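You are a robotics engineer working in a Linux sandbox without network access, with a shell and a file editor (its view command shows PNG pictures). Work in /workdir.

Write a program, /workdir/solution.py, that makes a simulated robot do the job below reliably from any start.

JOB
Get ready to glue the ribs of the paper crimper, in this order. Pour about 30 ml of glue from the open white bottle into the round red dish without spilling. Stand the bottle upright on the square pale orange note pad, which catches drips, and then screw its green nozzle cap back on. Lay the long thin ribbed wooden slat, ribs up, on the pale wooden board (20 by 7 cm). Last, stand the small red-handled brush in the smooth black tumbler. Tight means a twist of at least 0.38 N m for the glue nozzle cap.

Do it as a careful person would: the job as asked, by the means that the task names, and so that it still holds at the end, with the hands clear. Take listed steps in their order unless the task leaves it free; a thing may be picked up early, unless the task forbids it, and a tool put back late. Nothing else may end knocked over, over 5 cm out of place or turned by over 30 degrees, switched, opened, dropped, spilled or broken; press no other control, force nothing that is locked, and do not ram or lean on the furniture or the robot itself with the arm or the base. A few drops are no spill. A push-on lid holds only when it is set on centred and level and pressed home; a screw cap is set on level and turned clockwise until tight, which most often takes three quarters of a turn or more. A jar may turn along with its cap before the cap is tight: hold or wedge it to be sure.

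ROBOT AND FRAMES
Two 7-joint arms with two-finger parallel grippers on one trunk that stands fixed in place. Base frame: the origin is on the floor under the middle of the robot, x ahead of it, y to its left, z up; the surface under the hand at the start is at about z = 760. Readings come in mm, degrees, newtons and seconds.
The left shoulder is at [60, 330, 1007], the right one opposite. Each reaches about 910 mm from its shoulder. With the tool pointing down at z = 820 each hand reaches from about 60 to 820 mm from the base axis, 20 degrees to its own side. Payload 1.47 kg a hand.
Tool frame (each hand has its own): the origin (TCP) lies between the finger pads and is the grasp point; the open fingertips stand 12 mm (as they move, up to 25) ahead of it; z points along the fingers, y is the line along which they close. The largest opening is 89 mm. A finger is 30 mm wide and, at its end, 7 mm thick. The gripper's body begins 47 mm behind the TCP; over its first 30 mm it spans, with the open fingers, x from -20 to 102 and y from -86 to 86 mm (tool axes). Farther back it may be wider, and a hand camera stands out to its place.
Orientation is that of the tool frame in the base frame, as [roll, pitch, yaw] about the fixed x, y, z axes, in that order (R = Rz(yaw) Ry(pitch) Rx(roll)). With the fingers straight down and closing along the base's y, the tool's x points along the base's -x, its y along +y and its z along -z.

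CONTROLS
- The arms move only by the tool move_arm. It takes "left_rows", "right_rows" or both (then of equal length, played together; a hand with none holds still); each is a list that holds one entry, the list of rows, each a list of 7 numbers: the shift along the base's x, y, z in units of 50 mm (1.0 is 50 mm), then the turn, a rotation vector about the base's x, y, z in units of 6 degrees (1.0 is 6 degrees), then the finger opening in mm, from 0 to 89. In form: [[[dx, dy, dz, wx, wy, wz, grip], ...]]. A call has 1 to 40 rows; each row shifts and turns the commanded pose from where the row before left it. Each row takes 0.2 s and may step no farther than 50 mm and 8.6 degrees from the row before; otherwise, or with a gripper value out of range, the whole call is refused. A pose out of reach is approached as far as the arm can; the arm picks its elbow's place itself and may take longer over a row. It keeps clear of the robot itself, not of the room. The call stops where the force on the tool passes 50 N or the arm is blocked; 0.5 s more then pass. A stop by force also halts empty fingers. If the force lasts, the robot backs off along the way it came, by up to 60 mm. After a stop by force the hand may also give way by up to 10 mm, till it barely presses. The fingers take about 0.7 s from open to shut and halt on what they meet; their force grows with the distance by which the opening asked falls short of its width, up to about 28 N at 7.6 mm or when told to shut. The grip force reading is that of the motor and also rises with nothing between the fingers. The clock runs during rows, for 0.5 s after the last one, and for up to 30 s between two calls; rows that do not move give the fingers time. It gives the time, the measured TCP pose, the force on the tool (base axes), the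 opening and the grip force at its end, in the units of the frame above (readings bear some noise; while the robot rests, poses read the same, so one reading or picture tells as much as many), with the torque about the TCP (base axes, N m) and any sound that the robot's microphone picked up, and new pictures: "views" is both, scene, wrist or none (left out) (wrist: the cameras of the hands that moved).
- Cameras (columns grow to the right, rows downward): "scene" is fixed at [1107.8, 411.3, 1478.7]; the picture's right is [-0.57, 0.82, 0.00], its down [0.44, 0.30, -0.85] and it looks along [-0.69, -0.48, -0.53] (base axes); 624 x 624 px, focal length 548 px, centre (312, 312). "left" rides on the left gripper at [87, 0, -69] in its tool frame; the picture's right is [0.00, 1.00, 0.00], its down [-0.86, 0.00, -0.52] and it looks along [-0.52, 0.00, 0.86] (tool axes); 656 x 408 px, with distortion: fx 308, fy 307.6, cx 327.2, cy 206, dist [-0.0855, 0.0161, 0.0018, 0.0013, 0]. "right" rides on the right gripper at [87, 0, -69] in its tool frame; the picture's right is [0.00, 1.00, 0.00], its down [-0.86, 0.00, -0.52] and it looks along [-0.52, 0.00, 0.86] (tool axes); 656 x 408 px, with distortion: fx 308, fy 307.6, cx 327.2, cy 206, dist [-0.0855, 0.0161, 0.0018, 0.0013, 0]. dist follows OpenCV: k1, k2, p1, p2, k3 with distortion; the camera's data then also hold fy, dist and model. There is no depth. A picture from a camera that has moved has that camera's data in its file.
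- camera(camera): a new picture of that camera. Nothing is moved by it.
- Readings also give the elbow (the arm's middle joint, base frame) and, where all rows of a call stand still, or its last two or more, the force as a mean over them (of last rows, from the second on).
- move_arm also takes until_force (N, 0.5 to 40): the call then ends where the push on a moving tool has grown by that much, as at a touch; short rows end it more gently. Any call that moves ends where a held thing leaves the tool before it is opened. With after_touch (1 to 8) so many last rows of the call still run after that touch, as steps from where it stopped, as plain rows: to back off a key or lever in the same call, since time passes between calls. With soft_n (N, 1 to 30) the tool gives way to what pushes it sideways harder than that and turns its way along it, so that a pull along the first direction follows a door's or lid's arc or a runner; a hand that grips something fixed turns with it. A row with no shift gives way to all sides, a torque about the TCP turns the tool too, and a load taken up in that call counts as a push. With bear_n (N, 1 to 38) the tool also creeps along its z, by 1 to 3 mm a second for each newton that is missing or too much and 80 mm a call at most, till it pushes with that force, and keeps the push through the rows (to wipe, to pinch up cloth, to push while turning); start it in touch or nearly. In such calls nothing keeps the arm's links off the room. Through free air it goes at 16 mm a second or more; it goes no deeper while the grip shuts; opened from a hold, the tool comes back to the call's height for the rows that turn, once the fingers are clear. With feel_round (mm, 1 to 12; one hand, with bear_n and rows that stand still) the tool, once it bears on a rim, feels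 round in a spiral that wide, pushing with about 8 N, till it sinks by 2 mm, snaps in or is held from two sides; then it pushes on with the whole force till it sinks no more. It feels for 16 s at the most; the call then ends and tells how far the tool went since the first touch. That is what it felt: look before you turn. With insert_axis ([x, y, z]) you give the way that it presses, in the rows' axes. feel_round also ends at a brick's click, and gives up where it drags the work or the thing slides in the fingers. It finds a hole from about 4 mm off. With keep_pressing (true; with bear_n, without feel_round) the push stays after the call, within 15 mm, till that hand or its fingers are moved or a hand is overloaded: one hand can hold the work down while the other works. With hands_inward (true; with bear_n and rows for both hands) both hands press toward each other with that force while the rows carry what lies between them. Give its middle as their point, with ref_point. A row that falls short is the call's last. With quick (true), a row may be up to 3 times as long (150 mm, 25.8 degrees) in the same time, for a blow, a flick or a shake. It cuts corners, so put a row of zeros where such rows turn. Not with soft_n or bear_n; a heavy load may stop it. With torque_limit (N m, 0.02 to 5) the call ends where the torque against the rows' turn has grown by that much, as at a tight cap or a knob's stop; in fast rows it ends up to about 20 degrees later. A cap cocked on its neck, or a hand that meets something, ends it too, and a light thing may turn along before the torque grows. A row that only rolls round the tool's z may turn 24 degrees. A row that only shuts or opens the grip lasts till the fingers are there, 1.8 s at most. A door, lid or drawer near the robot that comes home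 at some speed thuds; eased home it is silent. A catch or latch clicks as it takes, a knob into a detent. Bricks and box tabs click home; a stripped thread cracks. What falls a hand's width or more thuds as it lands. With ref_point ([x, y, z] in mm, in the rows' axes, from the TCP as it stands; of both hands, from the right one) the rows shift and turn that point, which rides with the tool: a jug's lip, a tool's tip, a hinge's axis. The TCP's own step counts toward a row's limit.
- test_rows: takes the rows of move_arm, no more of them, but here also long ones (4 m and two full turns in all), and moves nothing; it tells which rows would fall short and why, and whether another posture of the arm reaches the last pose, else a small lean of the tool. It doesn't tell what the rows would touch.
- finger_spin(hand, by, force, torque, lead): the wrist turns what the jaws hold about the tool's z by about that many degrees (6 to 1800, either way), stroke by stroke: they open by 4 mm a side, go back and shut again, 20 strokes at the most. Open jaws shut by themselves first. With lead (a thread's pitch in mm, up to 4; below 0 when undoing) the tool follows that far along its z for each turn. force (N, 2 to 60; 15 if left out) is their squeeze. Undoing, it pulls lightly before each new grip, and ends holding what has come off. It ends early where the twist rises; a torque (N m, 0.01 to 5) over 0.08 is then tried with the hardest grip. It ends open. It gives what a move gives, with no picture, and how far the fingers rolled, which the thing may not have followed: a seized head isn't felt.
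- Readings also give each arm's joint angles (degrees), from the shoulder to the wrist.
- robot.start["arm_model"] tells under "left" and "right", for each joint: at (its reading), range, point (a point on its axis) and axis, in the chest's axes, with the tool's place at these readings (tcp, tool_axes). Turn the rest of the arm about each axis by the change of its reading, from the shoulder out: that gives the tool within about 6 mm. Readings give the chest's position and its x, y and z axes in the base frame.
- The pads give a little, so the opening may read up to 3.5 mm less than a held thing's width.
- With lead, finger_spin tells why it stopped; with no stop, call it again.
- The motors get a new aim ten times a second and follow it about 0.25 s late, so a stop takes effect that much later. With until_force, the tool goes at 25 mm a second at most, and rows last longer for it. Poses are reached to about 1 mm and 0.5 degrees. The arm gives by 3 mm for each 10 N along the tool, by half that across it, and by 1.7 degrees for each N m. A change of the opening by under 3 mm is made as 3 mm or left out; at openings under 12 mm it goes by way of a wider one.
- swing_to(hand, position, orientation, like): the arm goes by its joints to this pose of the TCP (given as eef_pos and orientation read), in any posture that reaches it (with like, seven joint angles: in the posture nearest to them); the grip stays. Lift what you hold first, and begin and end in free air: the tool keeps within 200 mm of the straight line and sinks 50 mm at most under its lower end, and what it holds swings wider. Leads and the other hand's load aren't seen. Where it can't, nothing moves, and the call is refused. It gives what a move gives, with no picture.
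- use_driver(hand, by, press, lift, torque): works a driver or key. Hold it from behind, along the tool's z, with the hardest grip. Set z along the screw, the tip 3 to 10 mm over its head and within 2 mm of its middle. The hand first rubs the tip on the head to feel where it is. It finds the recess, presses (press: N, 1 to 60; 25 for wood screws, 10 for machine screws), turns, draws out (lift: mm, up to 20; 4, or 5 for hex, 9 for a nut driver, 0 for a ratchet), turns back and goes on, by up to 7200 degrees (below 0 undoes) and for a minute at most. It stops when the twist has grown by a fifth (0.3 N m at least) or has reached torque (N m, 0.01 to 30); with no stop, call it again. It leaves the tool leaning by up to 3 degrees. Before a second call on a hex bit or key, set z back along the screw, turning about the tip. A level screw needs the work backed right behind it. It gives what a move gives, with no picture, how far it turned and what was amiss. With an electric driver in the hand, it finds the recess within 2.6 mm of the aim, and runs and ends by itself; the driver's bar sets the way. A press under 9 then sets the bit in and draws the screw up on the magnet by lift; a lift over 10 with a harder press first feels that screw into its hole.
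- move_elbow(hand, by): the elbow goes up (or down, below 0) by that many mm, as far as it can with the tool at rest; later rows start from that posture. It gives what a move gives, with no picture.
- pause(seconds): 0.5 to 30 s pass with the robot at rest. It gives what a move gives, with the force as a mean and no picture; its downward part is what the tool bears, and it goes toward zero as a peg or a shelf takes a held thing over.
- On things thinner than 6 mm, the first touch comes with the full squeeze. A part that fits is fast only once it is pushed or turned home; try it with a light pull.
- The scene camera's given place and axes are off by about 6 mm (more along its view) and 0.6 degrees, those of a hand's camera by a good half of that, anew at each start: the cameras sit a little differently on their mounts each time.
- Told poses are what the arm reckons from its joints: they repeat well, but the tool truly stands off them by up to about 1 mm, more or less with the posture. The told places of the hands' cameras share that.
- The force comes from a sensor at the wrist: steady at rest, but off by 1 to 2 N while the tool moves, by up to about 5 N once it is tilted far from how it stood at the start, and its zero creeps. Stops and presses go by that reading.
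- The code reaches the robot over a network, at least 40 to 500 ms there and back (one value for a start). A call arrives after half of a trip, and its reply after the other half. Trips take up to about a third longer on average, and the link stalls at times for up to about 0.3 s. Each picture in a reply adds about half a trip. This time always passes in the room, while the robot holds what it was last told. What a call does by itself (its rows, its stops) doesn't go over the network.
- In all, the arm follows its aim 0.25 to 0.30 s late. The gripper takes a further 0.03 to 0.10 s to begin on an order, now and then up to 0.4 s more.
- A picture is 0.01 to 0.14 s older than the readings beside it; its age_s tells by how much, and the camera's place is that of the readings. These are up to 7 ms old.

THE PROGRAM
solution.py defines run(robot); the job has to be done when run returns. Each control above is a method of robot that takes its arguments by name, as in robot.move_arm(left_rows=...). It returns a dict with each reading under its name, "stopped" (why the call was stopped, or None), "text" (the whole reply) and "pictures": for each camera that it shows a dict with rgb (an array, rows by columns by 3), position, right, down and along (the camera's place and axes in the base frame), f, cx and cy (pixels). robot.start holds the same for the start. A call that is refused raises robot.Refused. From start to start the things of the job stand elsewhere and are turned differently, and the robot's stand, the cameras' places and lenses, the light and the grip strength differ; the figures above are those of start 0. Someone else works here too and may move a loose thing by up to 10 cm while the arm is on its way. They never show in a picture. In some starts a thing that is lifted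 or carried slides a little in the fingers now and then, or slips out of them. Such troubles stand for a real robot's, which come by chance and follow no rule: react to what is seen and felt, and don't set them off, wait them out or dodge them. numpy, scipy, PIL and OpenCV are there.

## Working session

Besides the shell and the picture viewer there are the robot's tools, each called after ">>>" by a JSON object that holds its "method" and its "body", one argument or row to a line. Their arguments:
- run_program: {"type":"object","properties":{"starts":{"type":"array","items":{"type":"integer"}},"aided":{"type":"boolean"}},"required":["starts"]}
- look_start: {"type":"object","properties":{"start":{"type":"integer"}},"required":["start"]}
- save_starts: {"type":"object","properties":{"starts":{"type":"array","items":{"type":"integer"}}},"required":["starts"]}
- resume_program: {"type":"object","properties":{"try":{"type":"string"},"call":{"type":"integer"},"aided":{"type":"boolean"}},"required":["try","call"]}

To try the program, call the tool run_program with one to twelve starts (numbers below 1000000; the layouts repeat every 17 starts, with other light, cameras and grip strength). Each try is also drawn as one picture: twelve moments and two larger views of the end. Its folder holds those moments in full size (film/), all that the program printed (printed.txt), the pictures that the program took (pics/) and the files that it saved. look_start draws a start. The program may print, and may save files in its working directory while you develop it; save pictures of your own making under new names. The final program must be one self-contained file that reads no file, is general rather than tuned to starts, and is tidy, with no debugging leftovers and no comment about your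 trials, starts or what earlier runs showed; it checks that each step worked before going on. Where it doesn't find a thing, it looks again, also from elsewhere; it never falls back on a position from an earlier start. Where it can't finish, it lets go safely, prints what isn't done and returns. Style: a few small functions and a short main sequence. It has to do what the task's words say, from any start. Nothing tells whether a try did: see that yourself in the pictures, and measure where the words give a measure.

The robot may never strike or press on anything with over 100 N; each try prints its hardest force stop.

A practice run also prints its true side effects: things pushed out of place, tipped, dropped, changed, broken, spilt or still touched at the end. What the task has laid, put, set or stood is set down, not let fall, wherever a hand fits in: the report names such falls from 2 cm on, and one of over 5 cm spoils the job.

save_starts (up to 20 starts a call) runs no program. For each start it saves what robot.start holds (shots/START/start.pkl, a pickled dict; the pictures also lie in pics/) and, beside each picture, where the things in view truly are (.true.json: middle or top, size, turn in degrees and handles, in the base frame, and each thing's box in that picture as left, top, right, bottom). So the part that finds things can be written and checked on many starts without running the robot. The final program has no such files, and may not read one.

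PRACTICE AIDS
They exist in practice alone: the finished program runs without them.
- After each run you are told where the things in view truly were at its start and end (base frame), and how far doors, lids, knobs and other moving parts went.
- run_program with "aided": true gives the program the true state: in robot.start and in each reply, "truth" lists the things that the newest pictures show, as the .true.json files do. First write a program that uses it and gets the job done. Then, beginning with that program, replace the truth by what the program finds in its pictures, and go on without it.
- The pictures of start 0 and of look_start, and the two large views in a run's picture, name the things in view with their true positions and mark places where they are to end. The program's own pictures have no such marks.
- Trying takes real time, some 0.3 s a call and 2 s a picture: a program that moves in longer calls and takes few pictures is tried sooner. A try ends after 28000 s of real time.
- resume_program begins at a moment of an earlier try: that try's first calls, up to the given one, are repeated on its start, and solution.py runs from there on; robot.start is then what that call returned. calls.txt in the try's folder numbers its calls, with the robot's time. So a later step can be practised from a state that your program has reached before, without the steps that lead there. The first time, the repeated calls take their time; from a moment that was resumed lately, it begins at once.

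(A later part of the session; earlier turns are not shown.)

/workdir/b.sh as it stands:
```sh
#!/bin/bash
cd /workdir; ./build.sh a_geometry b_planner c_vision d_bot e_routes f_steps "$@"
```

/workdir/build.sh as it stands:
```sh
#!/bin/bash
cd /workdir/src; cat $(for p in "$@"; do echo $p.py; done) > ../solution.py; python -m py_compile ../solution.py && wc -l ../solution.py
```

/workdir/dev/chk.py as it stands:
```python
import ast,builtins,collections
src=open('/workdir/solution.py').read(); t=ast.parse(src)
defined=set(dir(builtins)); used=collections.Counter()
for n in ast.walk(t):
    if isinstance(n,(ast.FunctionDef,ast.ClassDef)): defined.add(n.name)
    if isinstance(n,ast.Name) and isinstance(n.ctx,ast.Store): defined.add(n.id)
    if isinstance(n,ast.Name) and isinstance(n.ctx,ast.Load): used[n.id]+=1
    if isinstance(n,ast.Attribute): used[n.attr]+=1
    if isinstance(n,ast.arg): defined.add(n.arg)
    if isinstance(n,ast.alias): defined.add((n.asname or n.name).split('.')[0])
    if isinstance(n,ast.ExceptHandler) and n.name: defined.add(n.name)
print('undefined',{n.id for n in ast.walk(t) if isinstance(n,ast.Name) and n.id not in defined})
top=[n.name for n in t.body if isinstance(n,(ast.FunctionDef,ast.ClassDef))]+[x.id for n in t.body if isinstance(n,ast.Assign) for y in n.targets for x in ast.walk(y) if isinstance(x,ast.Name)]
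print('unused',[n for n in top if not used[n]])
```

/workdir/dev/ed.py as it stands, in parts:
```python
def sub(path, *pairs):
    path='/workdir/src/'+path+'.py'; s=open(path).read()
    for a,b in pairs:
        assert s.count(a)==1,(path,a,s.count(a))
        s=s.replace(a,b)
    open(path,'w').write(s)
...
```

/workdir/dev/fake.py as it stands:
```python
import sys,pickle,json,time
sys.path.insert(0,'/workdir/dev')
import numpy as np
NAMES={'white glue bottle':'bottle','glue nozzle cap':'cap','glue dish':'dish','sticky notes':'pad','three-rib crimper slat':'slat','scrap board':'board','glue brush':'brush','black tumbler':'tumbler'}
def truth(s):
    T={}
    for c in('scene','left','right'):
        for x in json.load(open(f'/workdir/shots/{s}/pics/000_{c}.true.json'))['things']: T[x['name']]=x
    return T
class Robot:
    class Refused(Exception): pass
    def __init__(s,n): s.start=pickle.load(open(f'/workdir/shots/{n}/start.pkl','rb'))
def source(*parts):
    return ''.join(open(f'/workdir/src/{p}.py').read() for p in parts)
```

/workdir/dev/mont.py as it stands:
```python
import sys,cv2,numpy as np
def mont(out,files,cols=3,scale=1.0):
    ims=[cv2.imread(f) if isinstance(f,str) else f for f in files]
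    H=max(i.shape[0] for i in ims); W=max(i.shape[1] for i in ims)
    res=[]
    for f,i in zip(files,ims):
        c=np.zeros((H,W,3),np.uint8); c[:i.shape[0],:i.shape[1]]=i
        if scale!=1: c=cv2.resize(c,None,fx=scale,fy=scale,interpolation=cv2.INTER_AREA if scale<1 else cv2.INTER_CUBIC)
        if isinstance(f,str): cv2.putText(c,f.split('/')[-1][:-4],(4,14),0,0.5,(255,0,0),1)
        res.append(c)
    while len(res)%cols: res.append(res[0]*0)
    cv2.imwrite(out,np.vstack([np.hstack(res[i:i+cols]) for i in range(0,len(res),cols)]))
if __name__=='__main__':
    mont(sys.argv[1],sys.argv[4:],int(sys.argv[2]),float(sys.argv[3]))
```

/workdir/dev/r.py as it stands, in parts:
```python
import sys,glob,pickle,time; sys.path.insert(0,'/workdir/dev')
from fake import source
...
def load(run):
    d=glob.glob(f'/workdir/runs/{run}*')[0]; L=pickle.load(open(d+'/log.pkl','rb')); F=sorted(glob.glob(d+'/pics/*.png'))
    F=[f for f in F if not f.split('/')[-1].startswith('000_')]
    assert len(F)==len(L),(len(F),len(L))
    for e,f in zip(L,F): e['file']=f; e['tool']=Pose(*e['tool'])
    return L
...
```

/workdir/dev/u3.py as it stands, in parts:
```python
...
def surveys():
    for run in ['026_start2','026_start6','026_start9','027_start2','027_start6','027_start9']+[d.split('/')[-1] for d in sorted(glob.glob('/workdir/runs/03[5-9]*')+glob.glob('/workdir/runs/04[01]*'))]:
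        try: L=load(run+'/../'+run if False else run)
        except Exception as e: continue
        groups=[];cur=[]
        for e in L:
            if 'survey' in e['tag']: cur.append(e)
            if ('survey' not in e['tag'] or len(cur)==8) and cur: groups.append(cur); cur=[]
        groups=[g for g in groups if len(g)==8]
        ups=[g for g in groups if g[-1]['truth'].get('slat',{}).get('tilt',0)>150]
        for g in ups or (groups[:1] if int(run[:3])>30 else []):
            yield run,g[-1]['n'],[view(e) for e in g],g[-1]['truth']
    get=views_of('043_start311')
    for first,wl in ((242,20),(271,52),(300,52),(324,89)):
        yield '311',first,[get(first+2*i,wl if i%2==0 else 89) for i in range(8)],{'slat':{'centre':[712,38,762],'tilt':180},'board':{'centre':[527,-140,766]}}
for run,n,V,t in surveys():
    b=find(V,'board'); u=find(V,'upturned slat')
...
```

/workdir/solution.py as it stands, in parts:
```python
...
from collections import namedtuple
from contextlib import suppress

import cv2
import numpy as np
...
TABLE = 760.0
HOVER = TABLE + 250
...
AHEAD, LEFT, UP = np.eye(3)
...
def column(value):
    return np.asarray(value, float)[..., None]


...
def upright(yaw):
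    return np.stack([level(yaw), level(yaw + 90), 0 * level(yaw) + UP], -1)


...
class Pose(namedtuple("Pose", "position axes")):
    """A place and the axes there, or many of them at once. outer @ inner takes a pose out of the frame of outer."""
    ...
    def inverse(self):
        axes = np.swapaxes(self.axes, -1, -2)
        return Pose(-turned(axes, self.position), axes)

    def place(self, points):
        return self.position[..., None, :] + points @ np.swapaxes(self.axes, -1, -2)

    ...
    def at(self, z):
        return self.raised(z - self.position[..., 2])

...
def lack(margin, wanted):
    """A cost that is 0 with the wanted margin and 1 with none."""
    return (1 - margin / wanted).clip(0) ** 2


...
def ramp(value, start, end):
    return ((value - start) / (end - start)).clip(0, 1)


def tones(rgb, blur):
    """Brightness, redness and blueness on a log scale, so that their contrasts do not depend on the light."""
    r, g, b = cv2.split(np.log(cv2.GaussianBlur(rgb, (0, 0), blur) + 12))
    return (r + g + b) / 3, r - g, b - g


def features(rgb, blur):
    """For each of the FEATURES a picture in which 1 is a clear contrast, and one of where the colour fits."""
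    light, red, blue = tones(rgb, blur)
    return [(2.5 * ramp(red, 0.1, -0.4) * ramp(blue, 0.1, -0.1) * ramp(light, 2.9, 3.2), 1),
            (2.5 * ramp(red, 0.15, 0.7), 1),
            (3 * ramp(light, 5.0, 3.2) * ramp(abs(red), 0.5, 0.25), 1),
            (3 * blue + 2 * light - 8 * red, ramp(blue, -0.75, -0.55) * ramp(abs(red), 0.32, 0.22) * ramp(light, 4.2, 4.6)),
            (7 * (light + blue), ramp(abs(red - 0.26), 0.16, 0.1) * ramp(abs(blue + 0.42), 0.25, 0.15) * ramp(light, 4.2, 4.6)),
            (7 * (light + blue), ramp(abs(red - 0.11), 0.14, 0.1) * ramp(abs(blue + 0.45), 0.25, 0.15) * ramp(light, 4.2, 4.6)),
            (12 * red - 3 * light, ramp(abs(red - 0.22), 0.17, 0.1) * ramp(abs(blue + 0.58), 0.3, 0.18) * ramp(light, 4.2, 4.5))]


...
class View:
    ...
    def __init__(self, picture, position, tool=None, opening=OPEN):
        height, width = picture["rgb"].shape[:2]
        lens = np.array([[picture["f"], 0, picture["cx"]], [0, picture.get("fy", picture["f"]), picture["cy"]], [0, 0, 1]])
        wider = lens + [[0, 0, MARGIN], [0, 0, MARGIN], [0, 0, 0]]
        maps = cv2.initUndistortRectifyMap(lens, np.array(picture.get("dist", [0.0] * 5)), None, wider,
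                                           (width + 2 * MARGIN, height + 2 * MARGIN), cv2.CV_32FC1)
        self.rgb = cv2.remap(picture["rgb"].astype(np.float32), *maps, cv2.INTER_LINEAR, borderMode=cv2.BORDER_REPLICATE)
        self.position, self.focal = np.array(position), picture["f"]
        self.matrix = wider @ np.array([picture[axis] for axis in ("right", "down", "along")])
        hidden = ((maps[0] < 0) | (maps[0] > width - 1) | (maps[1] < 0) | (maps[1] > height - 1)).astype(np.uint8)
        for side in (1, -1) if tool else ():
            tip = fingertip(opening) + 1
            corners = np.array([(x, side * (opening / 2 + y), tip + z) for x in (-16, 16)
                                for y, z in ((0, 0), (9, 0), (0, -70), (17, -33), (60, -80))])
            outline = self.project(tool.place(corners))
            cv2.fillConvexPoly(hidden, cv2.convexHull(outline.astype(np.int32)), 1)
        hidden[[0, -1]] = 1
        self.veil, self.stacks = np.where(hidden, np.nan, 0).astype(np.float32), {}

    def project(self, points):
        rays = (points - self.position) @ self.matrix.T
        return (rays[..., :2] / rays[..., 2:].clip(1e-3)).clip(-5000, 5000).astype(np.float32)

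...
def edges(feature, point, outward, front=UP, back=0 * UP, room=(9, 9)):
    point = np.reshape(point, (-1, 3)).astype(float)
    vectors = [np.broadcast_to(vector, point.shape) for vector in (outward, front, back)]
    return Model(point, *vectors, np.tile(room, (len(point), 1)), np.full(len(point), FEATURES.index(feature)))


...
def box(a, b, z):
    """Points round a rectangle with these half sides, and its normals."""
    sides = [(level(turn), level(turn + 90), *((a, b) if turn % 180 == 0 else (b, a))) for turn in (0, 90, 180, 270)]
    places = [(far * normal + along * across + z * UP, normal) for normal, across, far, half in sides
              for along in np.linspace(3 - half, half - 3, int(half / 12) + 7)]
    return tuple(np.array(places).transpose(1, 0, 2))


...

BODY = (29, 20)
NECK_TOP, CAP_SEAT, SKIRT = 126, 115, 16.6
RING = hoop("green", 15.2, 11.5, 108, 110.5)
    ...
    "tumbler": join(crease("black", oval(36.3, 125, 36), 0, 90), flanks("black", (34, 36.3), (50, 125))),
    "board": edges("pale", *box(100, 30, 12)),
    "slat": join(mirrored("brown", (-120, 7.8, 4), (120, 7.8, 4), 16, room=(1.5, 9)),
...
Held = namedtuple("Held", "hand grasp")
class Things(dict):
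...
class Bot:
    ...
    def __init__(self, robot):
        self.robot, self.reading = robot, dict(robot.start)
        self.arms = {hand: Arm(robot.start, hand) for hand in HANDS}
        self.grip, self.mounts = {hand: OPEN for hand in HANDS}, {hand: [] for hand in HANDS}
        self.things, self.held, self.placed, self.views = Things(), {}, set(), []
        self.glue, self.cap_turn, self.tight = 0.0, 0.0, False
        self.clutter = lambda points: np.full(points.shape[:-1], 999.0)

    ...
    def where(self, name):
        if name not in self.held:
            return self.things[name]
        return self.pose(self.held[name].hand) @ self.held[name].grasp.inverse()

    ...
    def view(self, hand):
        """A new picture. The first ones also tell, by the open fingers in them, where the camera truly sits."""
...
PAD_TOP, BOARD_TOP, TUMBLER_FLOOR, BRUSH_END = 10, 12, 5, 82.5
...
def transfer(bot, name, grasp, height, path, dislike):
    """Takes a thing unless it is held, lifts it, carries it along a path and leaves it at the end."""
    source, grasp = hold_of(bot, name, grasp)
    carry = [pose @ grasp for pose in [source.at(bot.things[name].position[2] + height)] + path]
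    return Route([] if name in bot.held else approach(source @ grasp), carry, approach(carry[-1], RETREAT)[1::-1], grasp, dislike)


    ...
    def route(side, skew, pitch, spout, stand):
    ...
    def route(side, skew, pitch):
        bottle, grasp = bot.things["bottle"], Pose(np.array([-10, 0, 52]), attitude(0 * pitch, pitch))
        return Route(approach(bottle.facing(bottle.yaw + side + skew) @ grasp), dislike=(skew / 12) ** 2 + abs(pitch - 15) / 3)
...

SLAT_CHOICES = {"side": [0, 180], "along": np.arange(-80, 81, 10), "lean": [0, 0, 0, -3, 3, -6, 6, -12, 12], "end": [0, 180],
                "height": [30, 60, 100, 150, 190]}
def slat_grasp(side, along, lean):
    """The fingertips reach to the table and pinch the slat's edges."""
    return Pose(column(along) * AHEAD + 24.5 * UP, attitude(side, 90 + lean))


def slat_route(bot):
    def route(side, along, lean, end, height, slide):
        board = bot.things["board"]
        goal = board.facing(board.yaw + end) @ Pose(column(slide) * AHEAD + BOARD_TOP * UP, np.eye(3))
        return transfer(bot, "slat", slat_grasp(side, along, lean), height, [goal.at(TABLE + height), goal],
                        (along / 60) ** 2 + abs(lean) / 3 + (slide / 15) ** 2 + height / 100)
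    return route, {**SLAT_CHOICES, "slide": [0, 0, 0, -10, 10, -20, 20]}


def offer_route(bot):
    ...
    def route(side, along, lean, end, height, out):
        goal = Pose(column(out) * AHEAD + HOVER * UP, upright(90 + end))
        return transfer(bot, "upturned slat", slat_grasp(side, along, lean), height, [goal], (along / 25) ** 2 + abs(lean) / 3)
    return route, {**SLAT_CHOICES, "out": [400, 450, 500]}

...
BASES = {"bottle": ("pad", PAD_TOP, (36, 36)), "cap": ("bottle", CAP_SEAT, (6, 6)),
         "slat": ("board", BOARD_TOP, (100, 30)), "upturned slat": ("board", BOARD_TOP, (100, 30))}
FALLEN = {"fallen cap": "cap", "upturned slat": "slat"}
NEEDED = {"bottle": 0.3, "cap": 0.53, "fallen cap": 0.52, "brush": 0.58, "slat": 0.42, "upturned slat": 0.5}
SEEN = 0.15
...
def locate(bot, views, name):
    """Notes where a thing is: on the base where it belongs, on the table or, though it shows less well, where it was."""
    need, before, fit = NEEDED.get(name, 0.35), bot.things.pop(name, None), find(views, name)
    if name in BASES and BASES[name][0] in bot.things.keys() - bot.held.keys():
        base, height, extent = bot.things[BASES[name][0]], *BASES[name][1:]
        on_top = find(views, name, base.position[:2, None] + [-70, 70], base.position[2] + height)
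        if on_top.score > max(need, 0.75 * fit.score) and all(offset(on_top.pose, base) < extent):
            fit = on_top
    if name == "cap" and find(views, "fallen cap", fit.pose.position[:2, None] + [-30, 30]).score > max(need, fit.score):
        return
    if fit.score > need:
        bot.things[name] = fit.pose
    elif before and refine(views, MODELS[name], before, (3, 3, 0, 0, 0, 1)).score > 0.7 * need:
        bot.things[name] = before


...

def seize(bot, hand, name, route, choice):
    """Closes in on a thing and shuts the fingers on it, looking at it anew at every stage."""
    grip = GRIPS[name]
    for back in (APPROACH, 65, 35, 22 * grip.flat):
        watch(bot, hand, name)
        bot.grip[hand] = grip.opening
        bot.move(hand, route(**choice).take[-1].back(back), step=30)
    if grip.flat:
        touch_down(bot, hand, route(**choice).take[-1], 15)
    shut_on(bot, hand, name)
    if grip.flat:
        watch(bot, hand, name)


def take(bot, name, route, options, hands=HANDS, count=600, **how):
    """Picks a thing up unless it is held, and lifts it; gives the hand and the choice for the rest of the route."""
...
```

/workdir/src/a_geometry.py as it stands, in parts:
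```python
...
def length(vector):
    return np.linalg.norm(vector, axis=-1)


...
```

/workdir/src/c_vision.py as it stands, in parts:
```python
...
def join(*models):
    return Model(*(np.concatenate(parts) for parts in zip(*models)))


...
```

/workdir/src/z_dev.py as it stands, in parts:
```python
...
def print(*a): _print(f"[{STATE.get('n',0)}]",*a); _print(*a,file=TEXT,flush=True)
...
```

View /workdir/my/m.png

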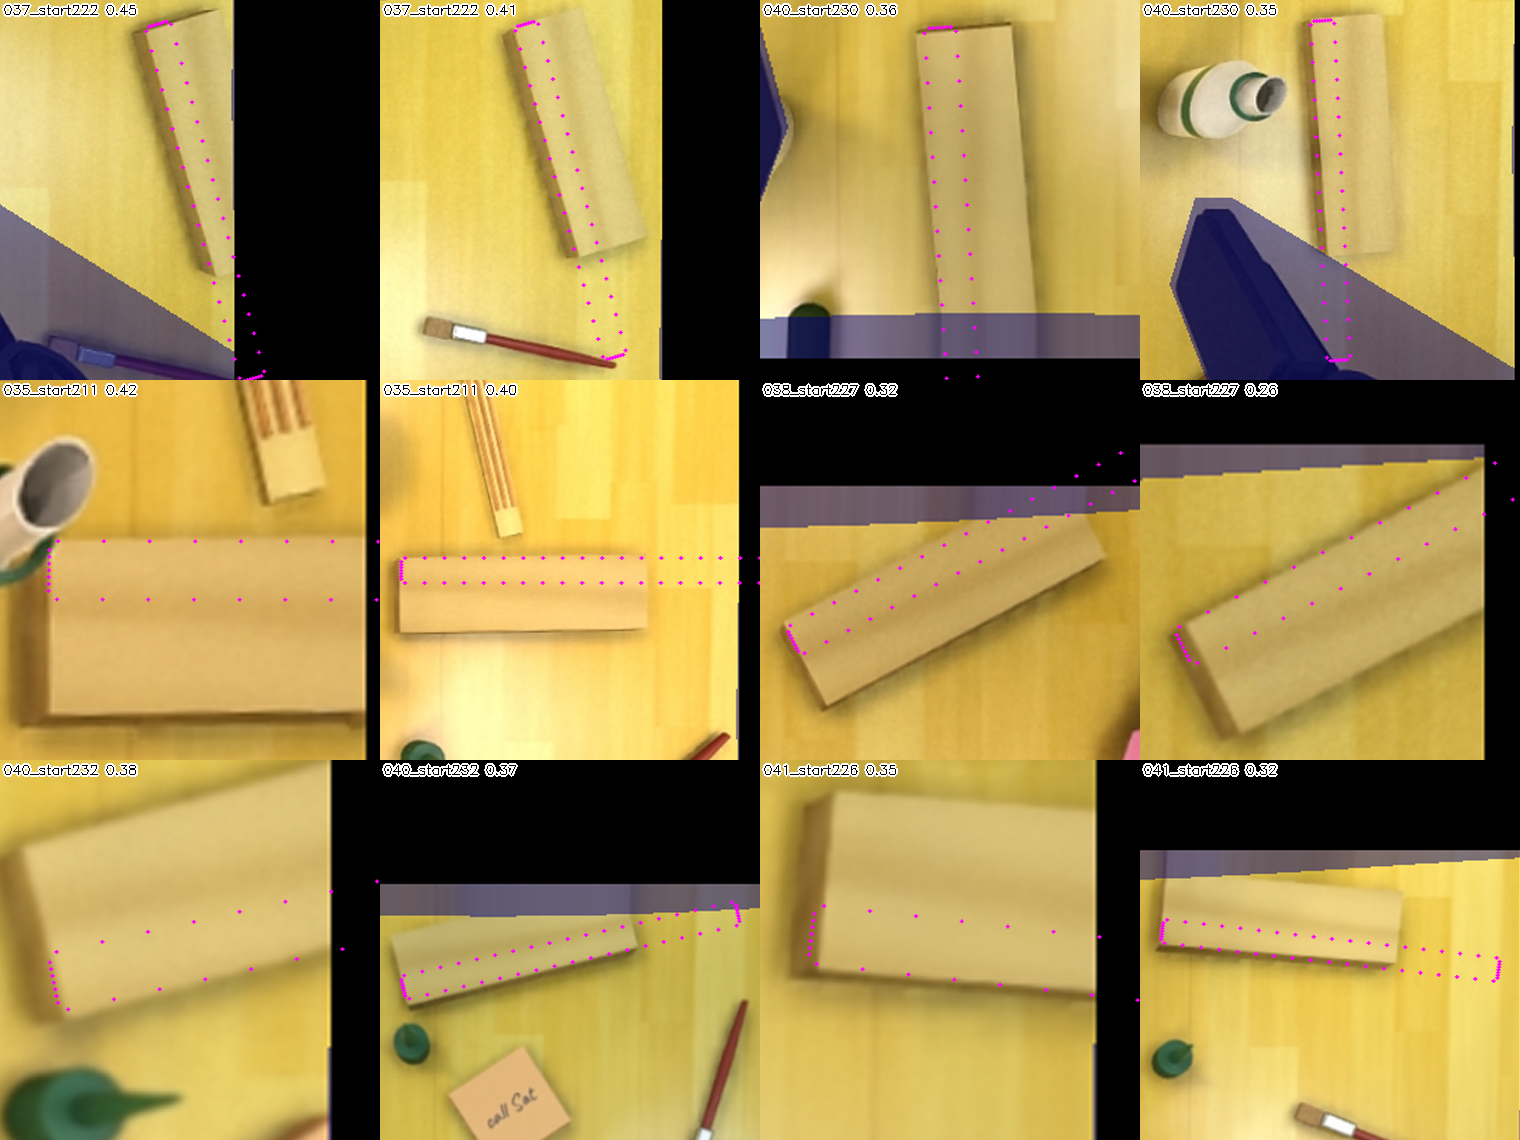

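```bash
cd /workdir && cat > dev/u5.py <<'E'
import sys; sys.path.insert(0,'/workdir/dev')
from r import *
for d in sorted(glob.glob('/workdir/runs/03[6-9]*')+glob.glob('/workdir/runs/04[01]*')):
    try: L=pickle.load(open(d+'/log.pkl','rb'))
    except Exception: continue
    out=[];last=None
    for e in L:
        t=e['truth']
        if 'bottle' in t and 'pad' in t and abs(t['bottle']['centre'][2]-833)<1.5:
            o=np.subtract(t['bottle']['centre'],t['pad']['centre'])[:2]
            if length(o)<40 and (last is None or length(o-last)>1.2): out.append(f"{e['tag'].split('/')[0][:9]}:{e['n']} {o.round(0)} yaw {t['bottle']['yaw']:.0f}"); last=o
    print(d.split('/')[-1],' | '.join(out))
E
python dev/u5.py; grep -h "plan_holds.*plan\|screw_cap/seize" runs/039_start225/log.txt | cut -c1-190
```

```text
036_start204 
036_start211 
036_start214 
037_start221 pour_glue:116 [-1.  2.] yaw -70 | screw_cap:164 [1. 4.] yaw -72
037_start222 pour_glue:118 [0. 0.] yaw 82 | screw_cap:170 [-2.  0.] yaw 82 | survey:209 [-3. -1.] yaw 80
037_start223 pour_glue:116 [-2.  4.] yaw 93 | screw_cap:164 [-1.  5.] yaw 93
037_start224 pour_glue:106 [1. 0.] yaw -60 | survey:114 [ 2. -1.] yaw -60
038_start221 
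038_start223 
038_start225 
038_start227 
039_start223 pour_glue:117 [-2.  4.] yaw 105 | screw_cap:166 [-1.  3.] yaw 104 | survey:206 [0. 2.] yaw 101
039_start225 pour_glue:121 [0. 2.] yaw 55
039_start227 pour_glue:119 [ 1. -1.] yaw 89 | survey:127 [ 0. -3.] yaw 89 | screw_cap:168 [-1. -4.] yaw 89 | survey:207 [-2. -3.] yaw 87
039_start229 pour_glue:123 [-2.  2.] yaw -33
040_start230 pour_glue:113 [ 1. -2.] yaw -122 | screw_cap:171 [ 3. -2.] yaw -122 | survey:200 [ 2. -1.] yaw -124
040_start232 pour_glue:119 [0. 1.] yaw 118 | survey:127 [1. 0.] yaw 118 | screw_cap:177 [ 0. -1.] yaw 118 | survey:207 [ 0. -4.] yaw 116
040_start233 pour_glue:158 [-1.  1.] yaw -119
040_start234 pour_glue:142 [2. 1.] yaw 122 | survey:150 [ 3. -2.] yaw 122 | screw_cap:191 [ 4. -1.] yaw 122 | survey:229 [5. 0.] yaw 120
041_start226 pour_glue:116 [ 0. -2.] yaw 57 | screw_cap:164 [-1.  0.] yaw 58
041_start228 pour_glue:110 [ 1. -2.] yaw 163 | screw_cap:158 [ 2. -4.] yaw 164
041_start235 pour_glue:124 [4. 0.] yaw 19 | survey:132 [7. 0.] yaw 20 | screw_cap:172 [6. 1.] yaw 20
041_start237 pour_glue:112 [-2.  2.] yaw -115 | survey:120 [-1.  3.] yaw -116
[174 t= 239.8] screw_cap/plan_holds plan 0.5 left {'side': 0, 'skew': 0, 'pitch': 15} [88.0, 13.0, -6.0, 114.0, -46.0, 113.0, 143.0]
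[174 t= 239.8] screw_cap/plan_holds plan 0.6 right {'side': 0} [17.0, 20.0, 50.0, 91.0, -15.0, 76.0, -30.0]
[174 t= 239.8] screw_cap/plan_holds plan 5.1 left {'side': 180, 'skew': -5, 'pitch': 18} [108.0, -58.0, -96.0, 109.0, 10.0, 94.0, -107.0]
[174 t= 239.8] screw_cap/plan_holds plan 4.4 right {'side': 180} [17.0, 20.0, 50.0, 91.0, -15.0, 76.0, -25.0]
[174 t= 239.8] screw_cap/plan_holds plan 3.0 right {'side': 0, 'skew': -5, 'pitch': 18} [101.0, -9.0, -20.0, 166.0, 40.0, -56.0, -17.0]
[174 t= 239.8] screw_cap/plan_holds plan 3.1 left {'side': 180} [116.0, -61.0, -54.0, 129.0, -45.0, 95.0, -9.0]
[176 t= 245.8] screw_cap/seize/watch bottle score 0.34/122 moved [0.8, -0.2, 0.0] [0.0, 0.0, 0.0] err [0.6, 0.5, -0.0] yaw -1 tilt 0/0
[176 t= 245.8] screw_cap/seize/watch bottle score 0.34/122 moved [0.7, -0.3, 0.0] [0.0, 0.0, 0.0] err [0.6, 0.4, -0.0] yaw -1 tilt 0/0
[178 t= 247.9] screw_cap/seize/watch bottle score 0.60/98 moved [1.1, -0.1, 0.0] [0.0, 0.0, 1.0] err [1.3, 1.3, -0.0] yaw 0 tilt 0/0
[178 t= 247.9] screw_cap/seize/watch bottle score 0.61/98 moved [1.1, -0.1, 0.0] [0.0, 0.0, 1.0] err [1.3, 1.3, -0.0] yaw 0 tilt 0/0
[180 t= 249.2] screw_cap/seize/watch bottle score 0.58/97 moved [-0.3, 0.2, 0.0] [0.0, 0.0, -0.0] err [0.9, 1.2, -0.0] yaw -0 tilt 0/0
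[180 t= 249.2] screw_cap/seize/watch bottle score 0.58/97 moved [-0.4, 0.2, 0.0] [0.0, 0.0, 0.0] err [0.9, 1.2, -0.0] yaw 1 tilt 0/0
[182 t= 250.4] screw_cap/seize/watch bottle score 0.56/93 moved [-0.5, -0.3, 0.0] [0.0, 0.0, 1.0] err [0.9, 0.6, -0.0] yaw 1 tilt 0/0
[182 t= 250.4] screw_cap/seize/watch bottle score 0.56/93 moved [-0.5, -0.3, 0.0] [0.0, 0.0, 0.0] err [0.9, 0.6, -0.0] yaw 0 tilt 0/0
[184 t= 252.9] screw_cap/seize/shut_on/jaws left [342.7, 127.2, 822.2] [-180.0, -75.2, 55.3] F [-0.5, 0.8, 0.5] T [-0.08, -0.01, -0.1] w 40.0 
[185 t= 252.9] screw_cap/seize/watch bottle score 0.32/72 moved [-1.7, -0.1, 0.0] [0.0, 0.0, 2.0] err [-0.0, -0.8, -0.0] yaw 3 tilt 0/0
[185 t= 252.9] screw_cap/seize/watch bottle score 0.34/70 moved [-0.7, 0.1, 0.0] [0.0, 0.0, -1.0] err [0.4, 0.1, -0.0] yaw -0 tilt 0/0
```

```bash
cd /workdir && cp solution.py solution_v043.py && cp -r src src_v043 && cd dev && cat ed.py && python - <<'E'
from ed import *
sub('a_geometry',("from contextlib import suppress\n","from contextlib import suppress\nfrom copy import copy\n"))
sub('c_vision',
("            (7 * (light + blue), ramp(abs(red - 0.11)","            (7 * (light + blue - glare), ramp(abs(red - 0.11)"),
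("    light, red, blue = tones(rgb, blur)\n    return [(2.5","    light, red, blue = tones(rgb, blur)\n    glare = 5 * (blue + 0.36).clip(0)\n    return [(2.5"),
('''        hidden = ((maps[0] < 0) | (maps[0] > width - 1) | (maps[1] < 0) | (maps[1] > height - 1)).astype(np.uint8)
''','''        beyond = (maps[0] < 0) | (maps[0] > width - 1) | (maps[1] < 0) | (maps[1] > height - 1)
        beyond[[0, -1]] = True
        self.veil, self.stacks = np.where(beyond, np.nan, 0).astype(np.float32), {}
'''),
('''            outline = self.project(tool.place(corners))
            cv2.fillConvexPoly(hidden, cv2.convexHull(outline.astype(np.int32)), 1)
        hidden[[0, -1]] = 1
        self.veil, self.stacks = np.where(hidden, np.nan, 0).astype(np.float32), {}
''','''            self.hide(tool.place(corners))

    def hide(self, points):
        """Hides all within the outline round these points; gives the view."""
        outline = cv2.convexHull(self.project(points).astype(np.int32))
        self.veil, self.stacks = cv2.fillConvexPoly(self.veil.copy(), outline, np.nan), {}
        return self
'''),
('''BODY = (29, 20)
''','''BODY, BOARD = (29, 20), np.array([100, 30])
'''),
('edges("pale", *box(100, 30, 12))','edges("pale", *box(*BOARD, 12))'))
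sub('d_bot',("self.things, self.held, self.placed, self.views = Things(), {}, set(), []","self.things, self.held, self.placed, self.views, self.misses = Things(), {}, set(), [], []"))
sub('e_routes',
('''"along": np.arange(-80, 81, 10)''','''"along": np.r_[-80:81:10, -120, 120]'''),
('''def slat_route(bot):
''','''def crowding(bot, name, grasp):
    """A cost for fingers that would come down on the board beside a thing, or where a grasp has failed before."""
    source = bot.where(name)
    tool, tips = source @ grasp, np.array([(x, y, 25) for x in (-15, 0, 15) for y in (-25, 25)])
    gap = length((abs((bot.things["board"].inverse() @ tool).place(tips)[..., :2]) - BOARD).clip(0)).min(-1)
    return 8 * lack(gap, 12) * (source.position[2] < TABLE + 5) + sum(4 * lack(length(tool.position - miss), 90) for miss in bot.misses)


def slat_route(bot):
'''),
('''        return transfer(bot, "slat", slat_grasp(side, along, lean), height, [goal.at(TABLE + height), goal],
                        (along / 60) ** 2 + abs(lean) / 3 + (slide / 15) ** 2 + height / 100)
''','''        grasp = slat_grasp(side, along, lean)
        return transfer(bot, "slat", grasp, height, [goal.at(TABLE + height), goal],
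                        crowding(bot, "slat", grasp) + (along / 60) ** 2 + abs(lean) / 3 + (slide / 15) ** 2 + height / 100)
'''),
('''        goal = Pose(column(out) * AHEAD + HOVER * UP, upright(90 + end))
        return transfer(bot, "upturned slat", slat_grasp(side, along, lean), height, [goal], (along / 25) ** 2 + abs(lean) / 3)
''','''        goal, grasp = Pose(column(out) * AHEAD + HOVER * UP, upright(90 + end)), slat_grasp(side, along, lean)
        return transfer(bot, "upturned slat", grasp, height, [goal],
                        crowding(bot, "upturned slat", grasp) + (along / 25) ** 2 + abs(lean) / 3)
'''))
sub('f_steps',
('''"slat": ("board", BOARD_TOP, (100, 30)), "upturned slat": ("board", BOARD_TOP, (100, 30))}''','''"slat": ("board", BOARD_TOP, BOARD), "upturned slat": ("board", BOARD_TOP, BOARD)}'''),
('''    need, before, fit = NEEDED''','''    if name == "upturned slat":
        board = bot.things["board"].place(np.vstack([box(*BOARD + 6, z)[0] for z in (0, BOARD_TOP)]))
        views = [copy(view).hide(board) for view in views]
    need, before, fit = NEEDED'''),
('''        seize(bot, hand, name, route, choice)
        bot.held[name] = Held(hand, route(**choice).grasp)
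''','''        bot.misses.append(route(**choice).take[-1].position)
        seize(bot, hand, name, route, choice)
        bot.misses.pop()
        bot.held[name] = Held(hand, route(**choice).grasp)
'''))
E
cd .. && ./b.sh && python dev/chk.py && sed -i 's/^for run,n,V,t in surveys():/for run,n,V,t in surveys() if __name__=="__main__" else ():/; s/u=find(V,.upturned slat.)$/H=[copy(v).hide(b.pose.place(np.vstack([box(*BOARD+6,z)[0] for z in (0,12)]))) for v in V]; u=find(H,"upturned slat"); w=find(H,"upturned slat",b.pose.position[:2,None]+[-70,70],772)/; s/tilt {t\[.slat.\]\[.tilt.\]}"/tilt {t['"'slat'"']['"'tilt'"']} | on top {w.score:.2f} {offset(w.pose,b.pose)}"/' dev/u3.py && export OMP_NUM_THREADS=1 OPENBLAS_NUM_THREADS=1 && python dev/u3.py base 2>/tmp/err; tail -3 /tmp/err
```

```text
def sub(path, *pairs):
    path='/workdir/src/'+path+'.py'; s=open(path).read()
    for a,b in pairs:
        assert s.count(a)==1,(path,a,s.count(a))
        s=s.replace(a,b)
    open(path,'w').write(s)
def cut(path,start,end,new):
    path='/workdir/src/'+path+'.py'; s=open(path).read()
    i=s.index(start); j=s.index(end,i) if end else len(s)
    open(path,'w').write(s[:i]+new+s[j:])
1384 ../solution.py
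undefined set()
unused ['run']
027_start2      63 board 0.86 err    2 col 5.36 -0.40 | up 0.74 err    1 tilt 180 | on top 0.26 [77.29 46.46]
035_start204    16 board 0.81 err    4 col 5.22 -0.49 | up 0.39 err    6 tilt 0 | on top 0.31 [66.49 22.18]
035_start211    16 board 0.80 err    3 col 5.15 -0.47 | up 0.39 err    5 tilt 3 | on top 0.31 [76.48 19.49]
035_start214    16 board 0.84 err    1 col 5.25 -0.35 | up 0.65 err    0 tilt 0 | on top 0.27 [76.75 13.68]
035_start219    16 board 0.83 err    1 col 5.23 -0.42 | up 0.46 err    2 tilt 0 | on top 0.34 [ 4.49 70.31]
036_start204    16 board 0.81 err    4 col 5.22 -0.49 | up 0.34 err    6 tilt 0 | on top 0.31 [66.47 26.12]
036_start211    16 board 0.81 err    3 col 5.15 -0.47 | up 0.39 err    3 tilt 3 | on top 0.33 [75.83 21.77]
036_start214    16 board 0.84 err    1 col 5.25 -0.35 | up 0.68 err    1 tilt 0 | on top 0.24 [74.99 16.62]
037_start221    16 board 0.87 err    1 col 5.20 -0.39 | up 0.58 err    2 tilt 0 | on top 0.26 [35.37  7.32]
037_start222    16 board 0.85 err    4 col 5.19 -0.41 | up 0.58 err    3 tilt 0 | on top 0.26 [20.38 27.62]
037_start223    16 board 0.85 err    1 col 5.29 -0.41 | up 0.55 err    0 tilt 0 | on top 0.30 [81.1  64.85]
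037_start224    16 board 0.57 err    2 col 5.20 -0.51 | up 0.36 err    2 tilt 0 | on top 0.18 [45.08 30.75]
038_start221    16 board 0.87 err    1 col 5.20 -0.39 | up 0.58 err    2 tilt 0 | on top 0.26 [35.75  6.99]
038_start223    16 board 0.85 err    1 col 5.29 -0.41 | up 0.57 err    1 tilt 0 | on top 0.32 [79.9 64. ]
038_start225    16 board 0.81 err    1 col 5.11 -0.37 | up 0.52 err    0 tilt 0 | on top 0.34 [22.98 25.22]
038_start227    16 board 0.85 err    2 col 5.09 -0.50 | up 0.43 err    2 tilt 0 | on top 0.21 [59.49 17.89]
039_start223    16 board 0.85 err    1 col 5.30 -0.41 | up 0.53 err    1 tilt 0 | on top 0.32 [82.9  66.33]
039_start225    16 board 0.81 err    1 col 5.11 -0.37 | up 0.54 err    1 tilt 0 | on top 0.33 [22.34 24.92]
039_start227    16 board 0.85 err    2 col 5.09 -0.50 | up 0.42 err    3 tilt 0 | on top 0.20 [57.44 19.86]
039_start229    16 board 0.83 err    2 col 5.15 -0.46 | up 0.50 err    1 tilt 0 | on top 0.26 [21.74 11.02]
040_start230    16 board 0.89 err    1 col 5.24 -0.44 | up 0.45 err    2 tilt 0 | on top 0.27 [34.95  6.71]
040_start232    16 board 0.85 err    3 col 5.17 -0.43 | up 0.46 err    2 tilt 0 | on top 0.22 [21.19  9.6 ]
040_start233    16 board 0.74 err    2 col 5.20 -0.44 | up 0.41 err    1 tilt 0 | on top 0.24 [33.88  4.83]
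040_start234    16 board 0.80 err    1 col 5.13 -0.47 | up 0.41 err    4 tilt 0 | on top 0.15 [35.77  9.99]
041_start226    16 board 0.84 err    3 col 5.21 -0.46 | up 0.36 err  411 tilt 0 | on top 0.13 [46.94 18.92]
041_start228    16 board 0.83 err    3 col 5.18 -0.46 | up 0.56 err    3 tilt 3 | on top 0.29 [64.15 14.34]
041_start235    16 board 0.84 err    1 col 5.15 -0.42 | up 0.48 err    0 tilt 0 | on top 0.31 [29.83 72.86]
041_start237    16 board 0.84 err    1 col 5.11 -0.45 | up 0.47 err    3 tilt 0 | on top 0.30 [ 7.38 60.94]
311            242 board 0.86 err    7 col 5.21 -0.43 | up 0.58 err    4 tilt 180 | on top 0.15 [48.5  24.48]
311            271 board 0.88 err    7 col 5.23 -0.44 | up 0.59 err    4 tilt 180 | on top 0.18 [38.75 24.44]
311            300 board 0.87 err    7 col 5.24 -0.43 | up 0.59 err    6 tilt 180 | on top 0.24 [36.87 19.19]
311            324 board 0.89 err    7 col 5.22 -0.43 | up 0.59 err    5 tilt 180 | on top 0.18 [40.29  7.19]
```

```bash
cd /workdir/dev && python - <<'E'
from ed import *
sub('f_steps',('"upturned slat": 0.5}','"upturned slat": 0.43}'))
E
cd .. && ./b.sh z_dev x6 && tail -5 solution.py
```

```text
1456 ../solution.py
    _note(robot.start)
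    try: _run(robot)
    except Exception: print(traceback.format_exc())
    pickle.dump(LOG,open('log.pkl','wb'))
STEPS=STEPS[3:]
```

>>> {"method": "resume_program", "body": {
  "try": "043_start308",
  "call": 289,
  "aided": true
}}

```text
start 308: the program ran to its end; ended at 742 s after 105 calls; force stops 0; side effects: none; picture: runs/044_start308/film.png
truly, at the start (base frame, mm): white glue bottle middle [696.0, 71.0, 823.0], turned 165.0 degrees; glue dish middle [310.0, 55.0, 783.0], turned -45.0 degrees; sticky notes middle [356.0, -150.0, 765.0], turned -145.0 degrees; three-rib crimper slat middle [642.0, -54.0, 762.0], turned 169.0 degrees; scrap board middle [602.0, -236.0, 766.0], turned 78.0 degrees; glue brush middle [409.0, -345.0, 765.0], turned 140.0 degrees; black tumbler middle [510.0, 76.0, 823.0], turned 175.0 degrees; glue nozzle cap middle [460.0, -50.0, 783.0], turned 90.0 degrees; stapler arm middle [585.0, 272.0, 801.0], turned to -0.0 degrees (shut 0.0, open 9.0); stapler middle [585.0, 270.0, 776.0], turned 98.0 degrees
truly, at the end (base frame, mm): white glue bottle middle [355.0, -153.0, 833.0], turned 69.0 degrees; glue dish middle [310.0, 55.0, 783.0], turned -45.0 degrees; sticky notes middle [357.0, -150.0, 765.0], turned -145.0 degrees; three-rib crimper slat middle [602.0, -236.0, 774.0], turned -102.0 degrees; scrap board middle [602.0, -236.0, 766.0], turned 78.0 degrees; glue brush middle [510.0, 96.0, 847.0], turned 78.0 degrees; black tumbler middle [510.0, 76.0, 823.0], turned 175.0 degrees; glue stick cap middle [480.0, 480.0, 842.0], turned 90.0 degrees; glue stick middle [480.0, 480.0, 804.0], turned 90.0 degrees; bone folder middle [390.0, 530.0, 763.0], turned 90.0 degrees; yardstick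 middle [320.0, 650.0, 761.0], turned 90.0 degrees; spring clamp arm middle [432.0, 699.0, 773.0], turned to -0.0 degrees (shut 0.0, open 36.0); finished prop bag middle [550.0, -600.0, 783.0]; glue nozzle cap middle [355.0, -153.0, 907.0], turned -152.0 degrees; spring clamp middle [463.0, 695.0, 773.0], turned 90.0 degrees
truly, parts that move: stapler arm turns from 0 (shut) to 9 (open) degrees: -0 at the start, -0 to -0 on the way, -0 at the end; binder clip handle turns from 0 (shut) to 42 (open) degrees: -0 at the start, -0 to -0 on the way, -0 at the end; binder clip handle turns from 0 (shut) to 42 (open) degrees: -0 at the start, -0 to -0 on the way, -0 at the end; spring clamp arm turns from 0 (shut) to 36 (open) degrees: -0 at the start, -0 to -0 on the way, -0 at the end; binder clip handle turns from 0 (shut) to 42 (open) degrees: -0 at the start, -0 to -0 on the way, -0 at the end
[105] Done, with about 2 ml of glue in the dish.
```

>>> {"method": "resume_program", "body": {
  "try": "043_start311",
  "call": 323,
  "aided": true
}}

```text
start 311: the program ran to its end; ended at 950 s after 122 calls; force stops 0; side effects: none; picture: runs/045_start311/film.png
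truly, at the start (base frame, mm): white glue bottle middle [371.0, 104.0, 823.0], turned 94.0 degrees; glue dish middle [414.0, 291.0, 783.0], turned 158.0 degrees; sticky notes middle [458.0, 39.0, 765.0], turned 85.0 degrees; three-rib crimper slat middle [701.0, 38.0, 762.0], turned 90.0 degrees; scrap board middle [527.0, -140.0, 766.0], turned 85.0 degrees; glue brush middle [336.0, -236.0, 765.0], turned 68.0 degrees; black tumbler middle [634.0, -48.0, 823.0], turned -78.0 degrees; glue nozzle cap middle [410.0, -50.0, 783.0], turned 90.0 degrees; stapler arm middle [535.0, 272.0, 801.0], turned to -0.0 degrees (shut 0.0, open 9.0)
truly, at the end (base frame, mm): white glue bottle middle [459.0, 39.0, 833.0], turned 97.0 degrees; glue dish middle [414.0, 291.0, 783.0], turned 158.0 degrees; sticky notes middle [459.0, 39.0, 765.0], turned 85.0 degrees; three-rib crimper slat middle [530.0, -146.0, 774.0], turned 84.0 degrees; scrap board middle [527.0, -140.0, 766.0], turned 85.0 degrees; glue brush middle [633.0, -47.0, 848.0], turned 16.0 degrees; black tumbler middle [634.0, -48.0, 823.0], turned -78.0 degrees; glue stick cap middle [430.0, 480.0, 842.0], turned 90.0 degrees; glue stick middle [430.0, 480.0, 804.0], turned 90.0 degrees; bone folder middle [340.0, 530.0, 763.0], turned 90.0 degrees; finished prop bag middle [500.0, -600.0, 783.0]; yardstick middle [270.0, 650.0, 761.0], turned 90.0 degrees; spring clamp arm middle [382.0, 699.0, 773.0], turned to -0.0 degrees (shut 0.0, open 36.0); spring clamp middle [413.0, 695.0, 773.0], turned 90.0 degrees; stapler arm middle [535.0, 272.0, 801.0], turned to -0.0 degrees (shut 0.0, open 9.0); stapler middle [535.0, 270.0, 776.0], turned 98.0 degrees
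truly, parts that move: stapler arm turns from 0 (shut) to 9 (open) degrees: -0 at the start, -0 to -0 on the way, -0 at the end; binder clip handle turns from 0 (shut) to 42 (open) degrees: -0 at the start, -0 to -0 on the way, -0 at the end; binder clip handle turns from 0 (shut) to 42 (open) degrees: -0 at the start, -0 to -0 on the way, -0 at the end; spring clamp arm turns from 0 (shut) to 36 (open) degrees: -0 at the start, -0 to -0 on the way, -0 at the end; binder clip handle turns from 0 (shut) to 42 (open) degrees: -0 at the start, -0 to -0 on the way, -0 at the end
[122] Done, with about 2 ml of glue in the dish.
```

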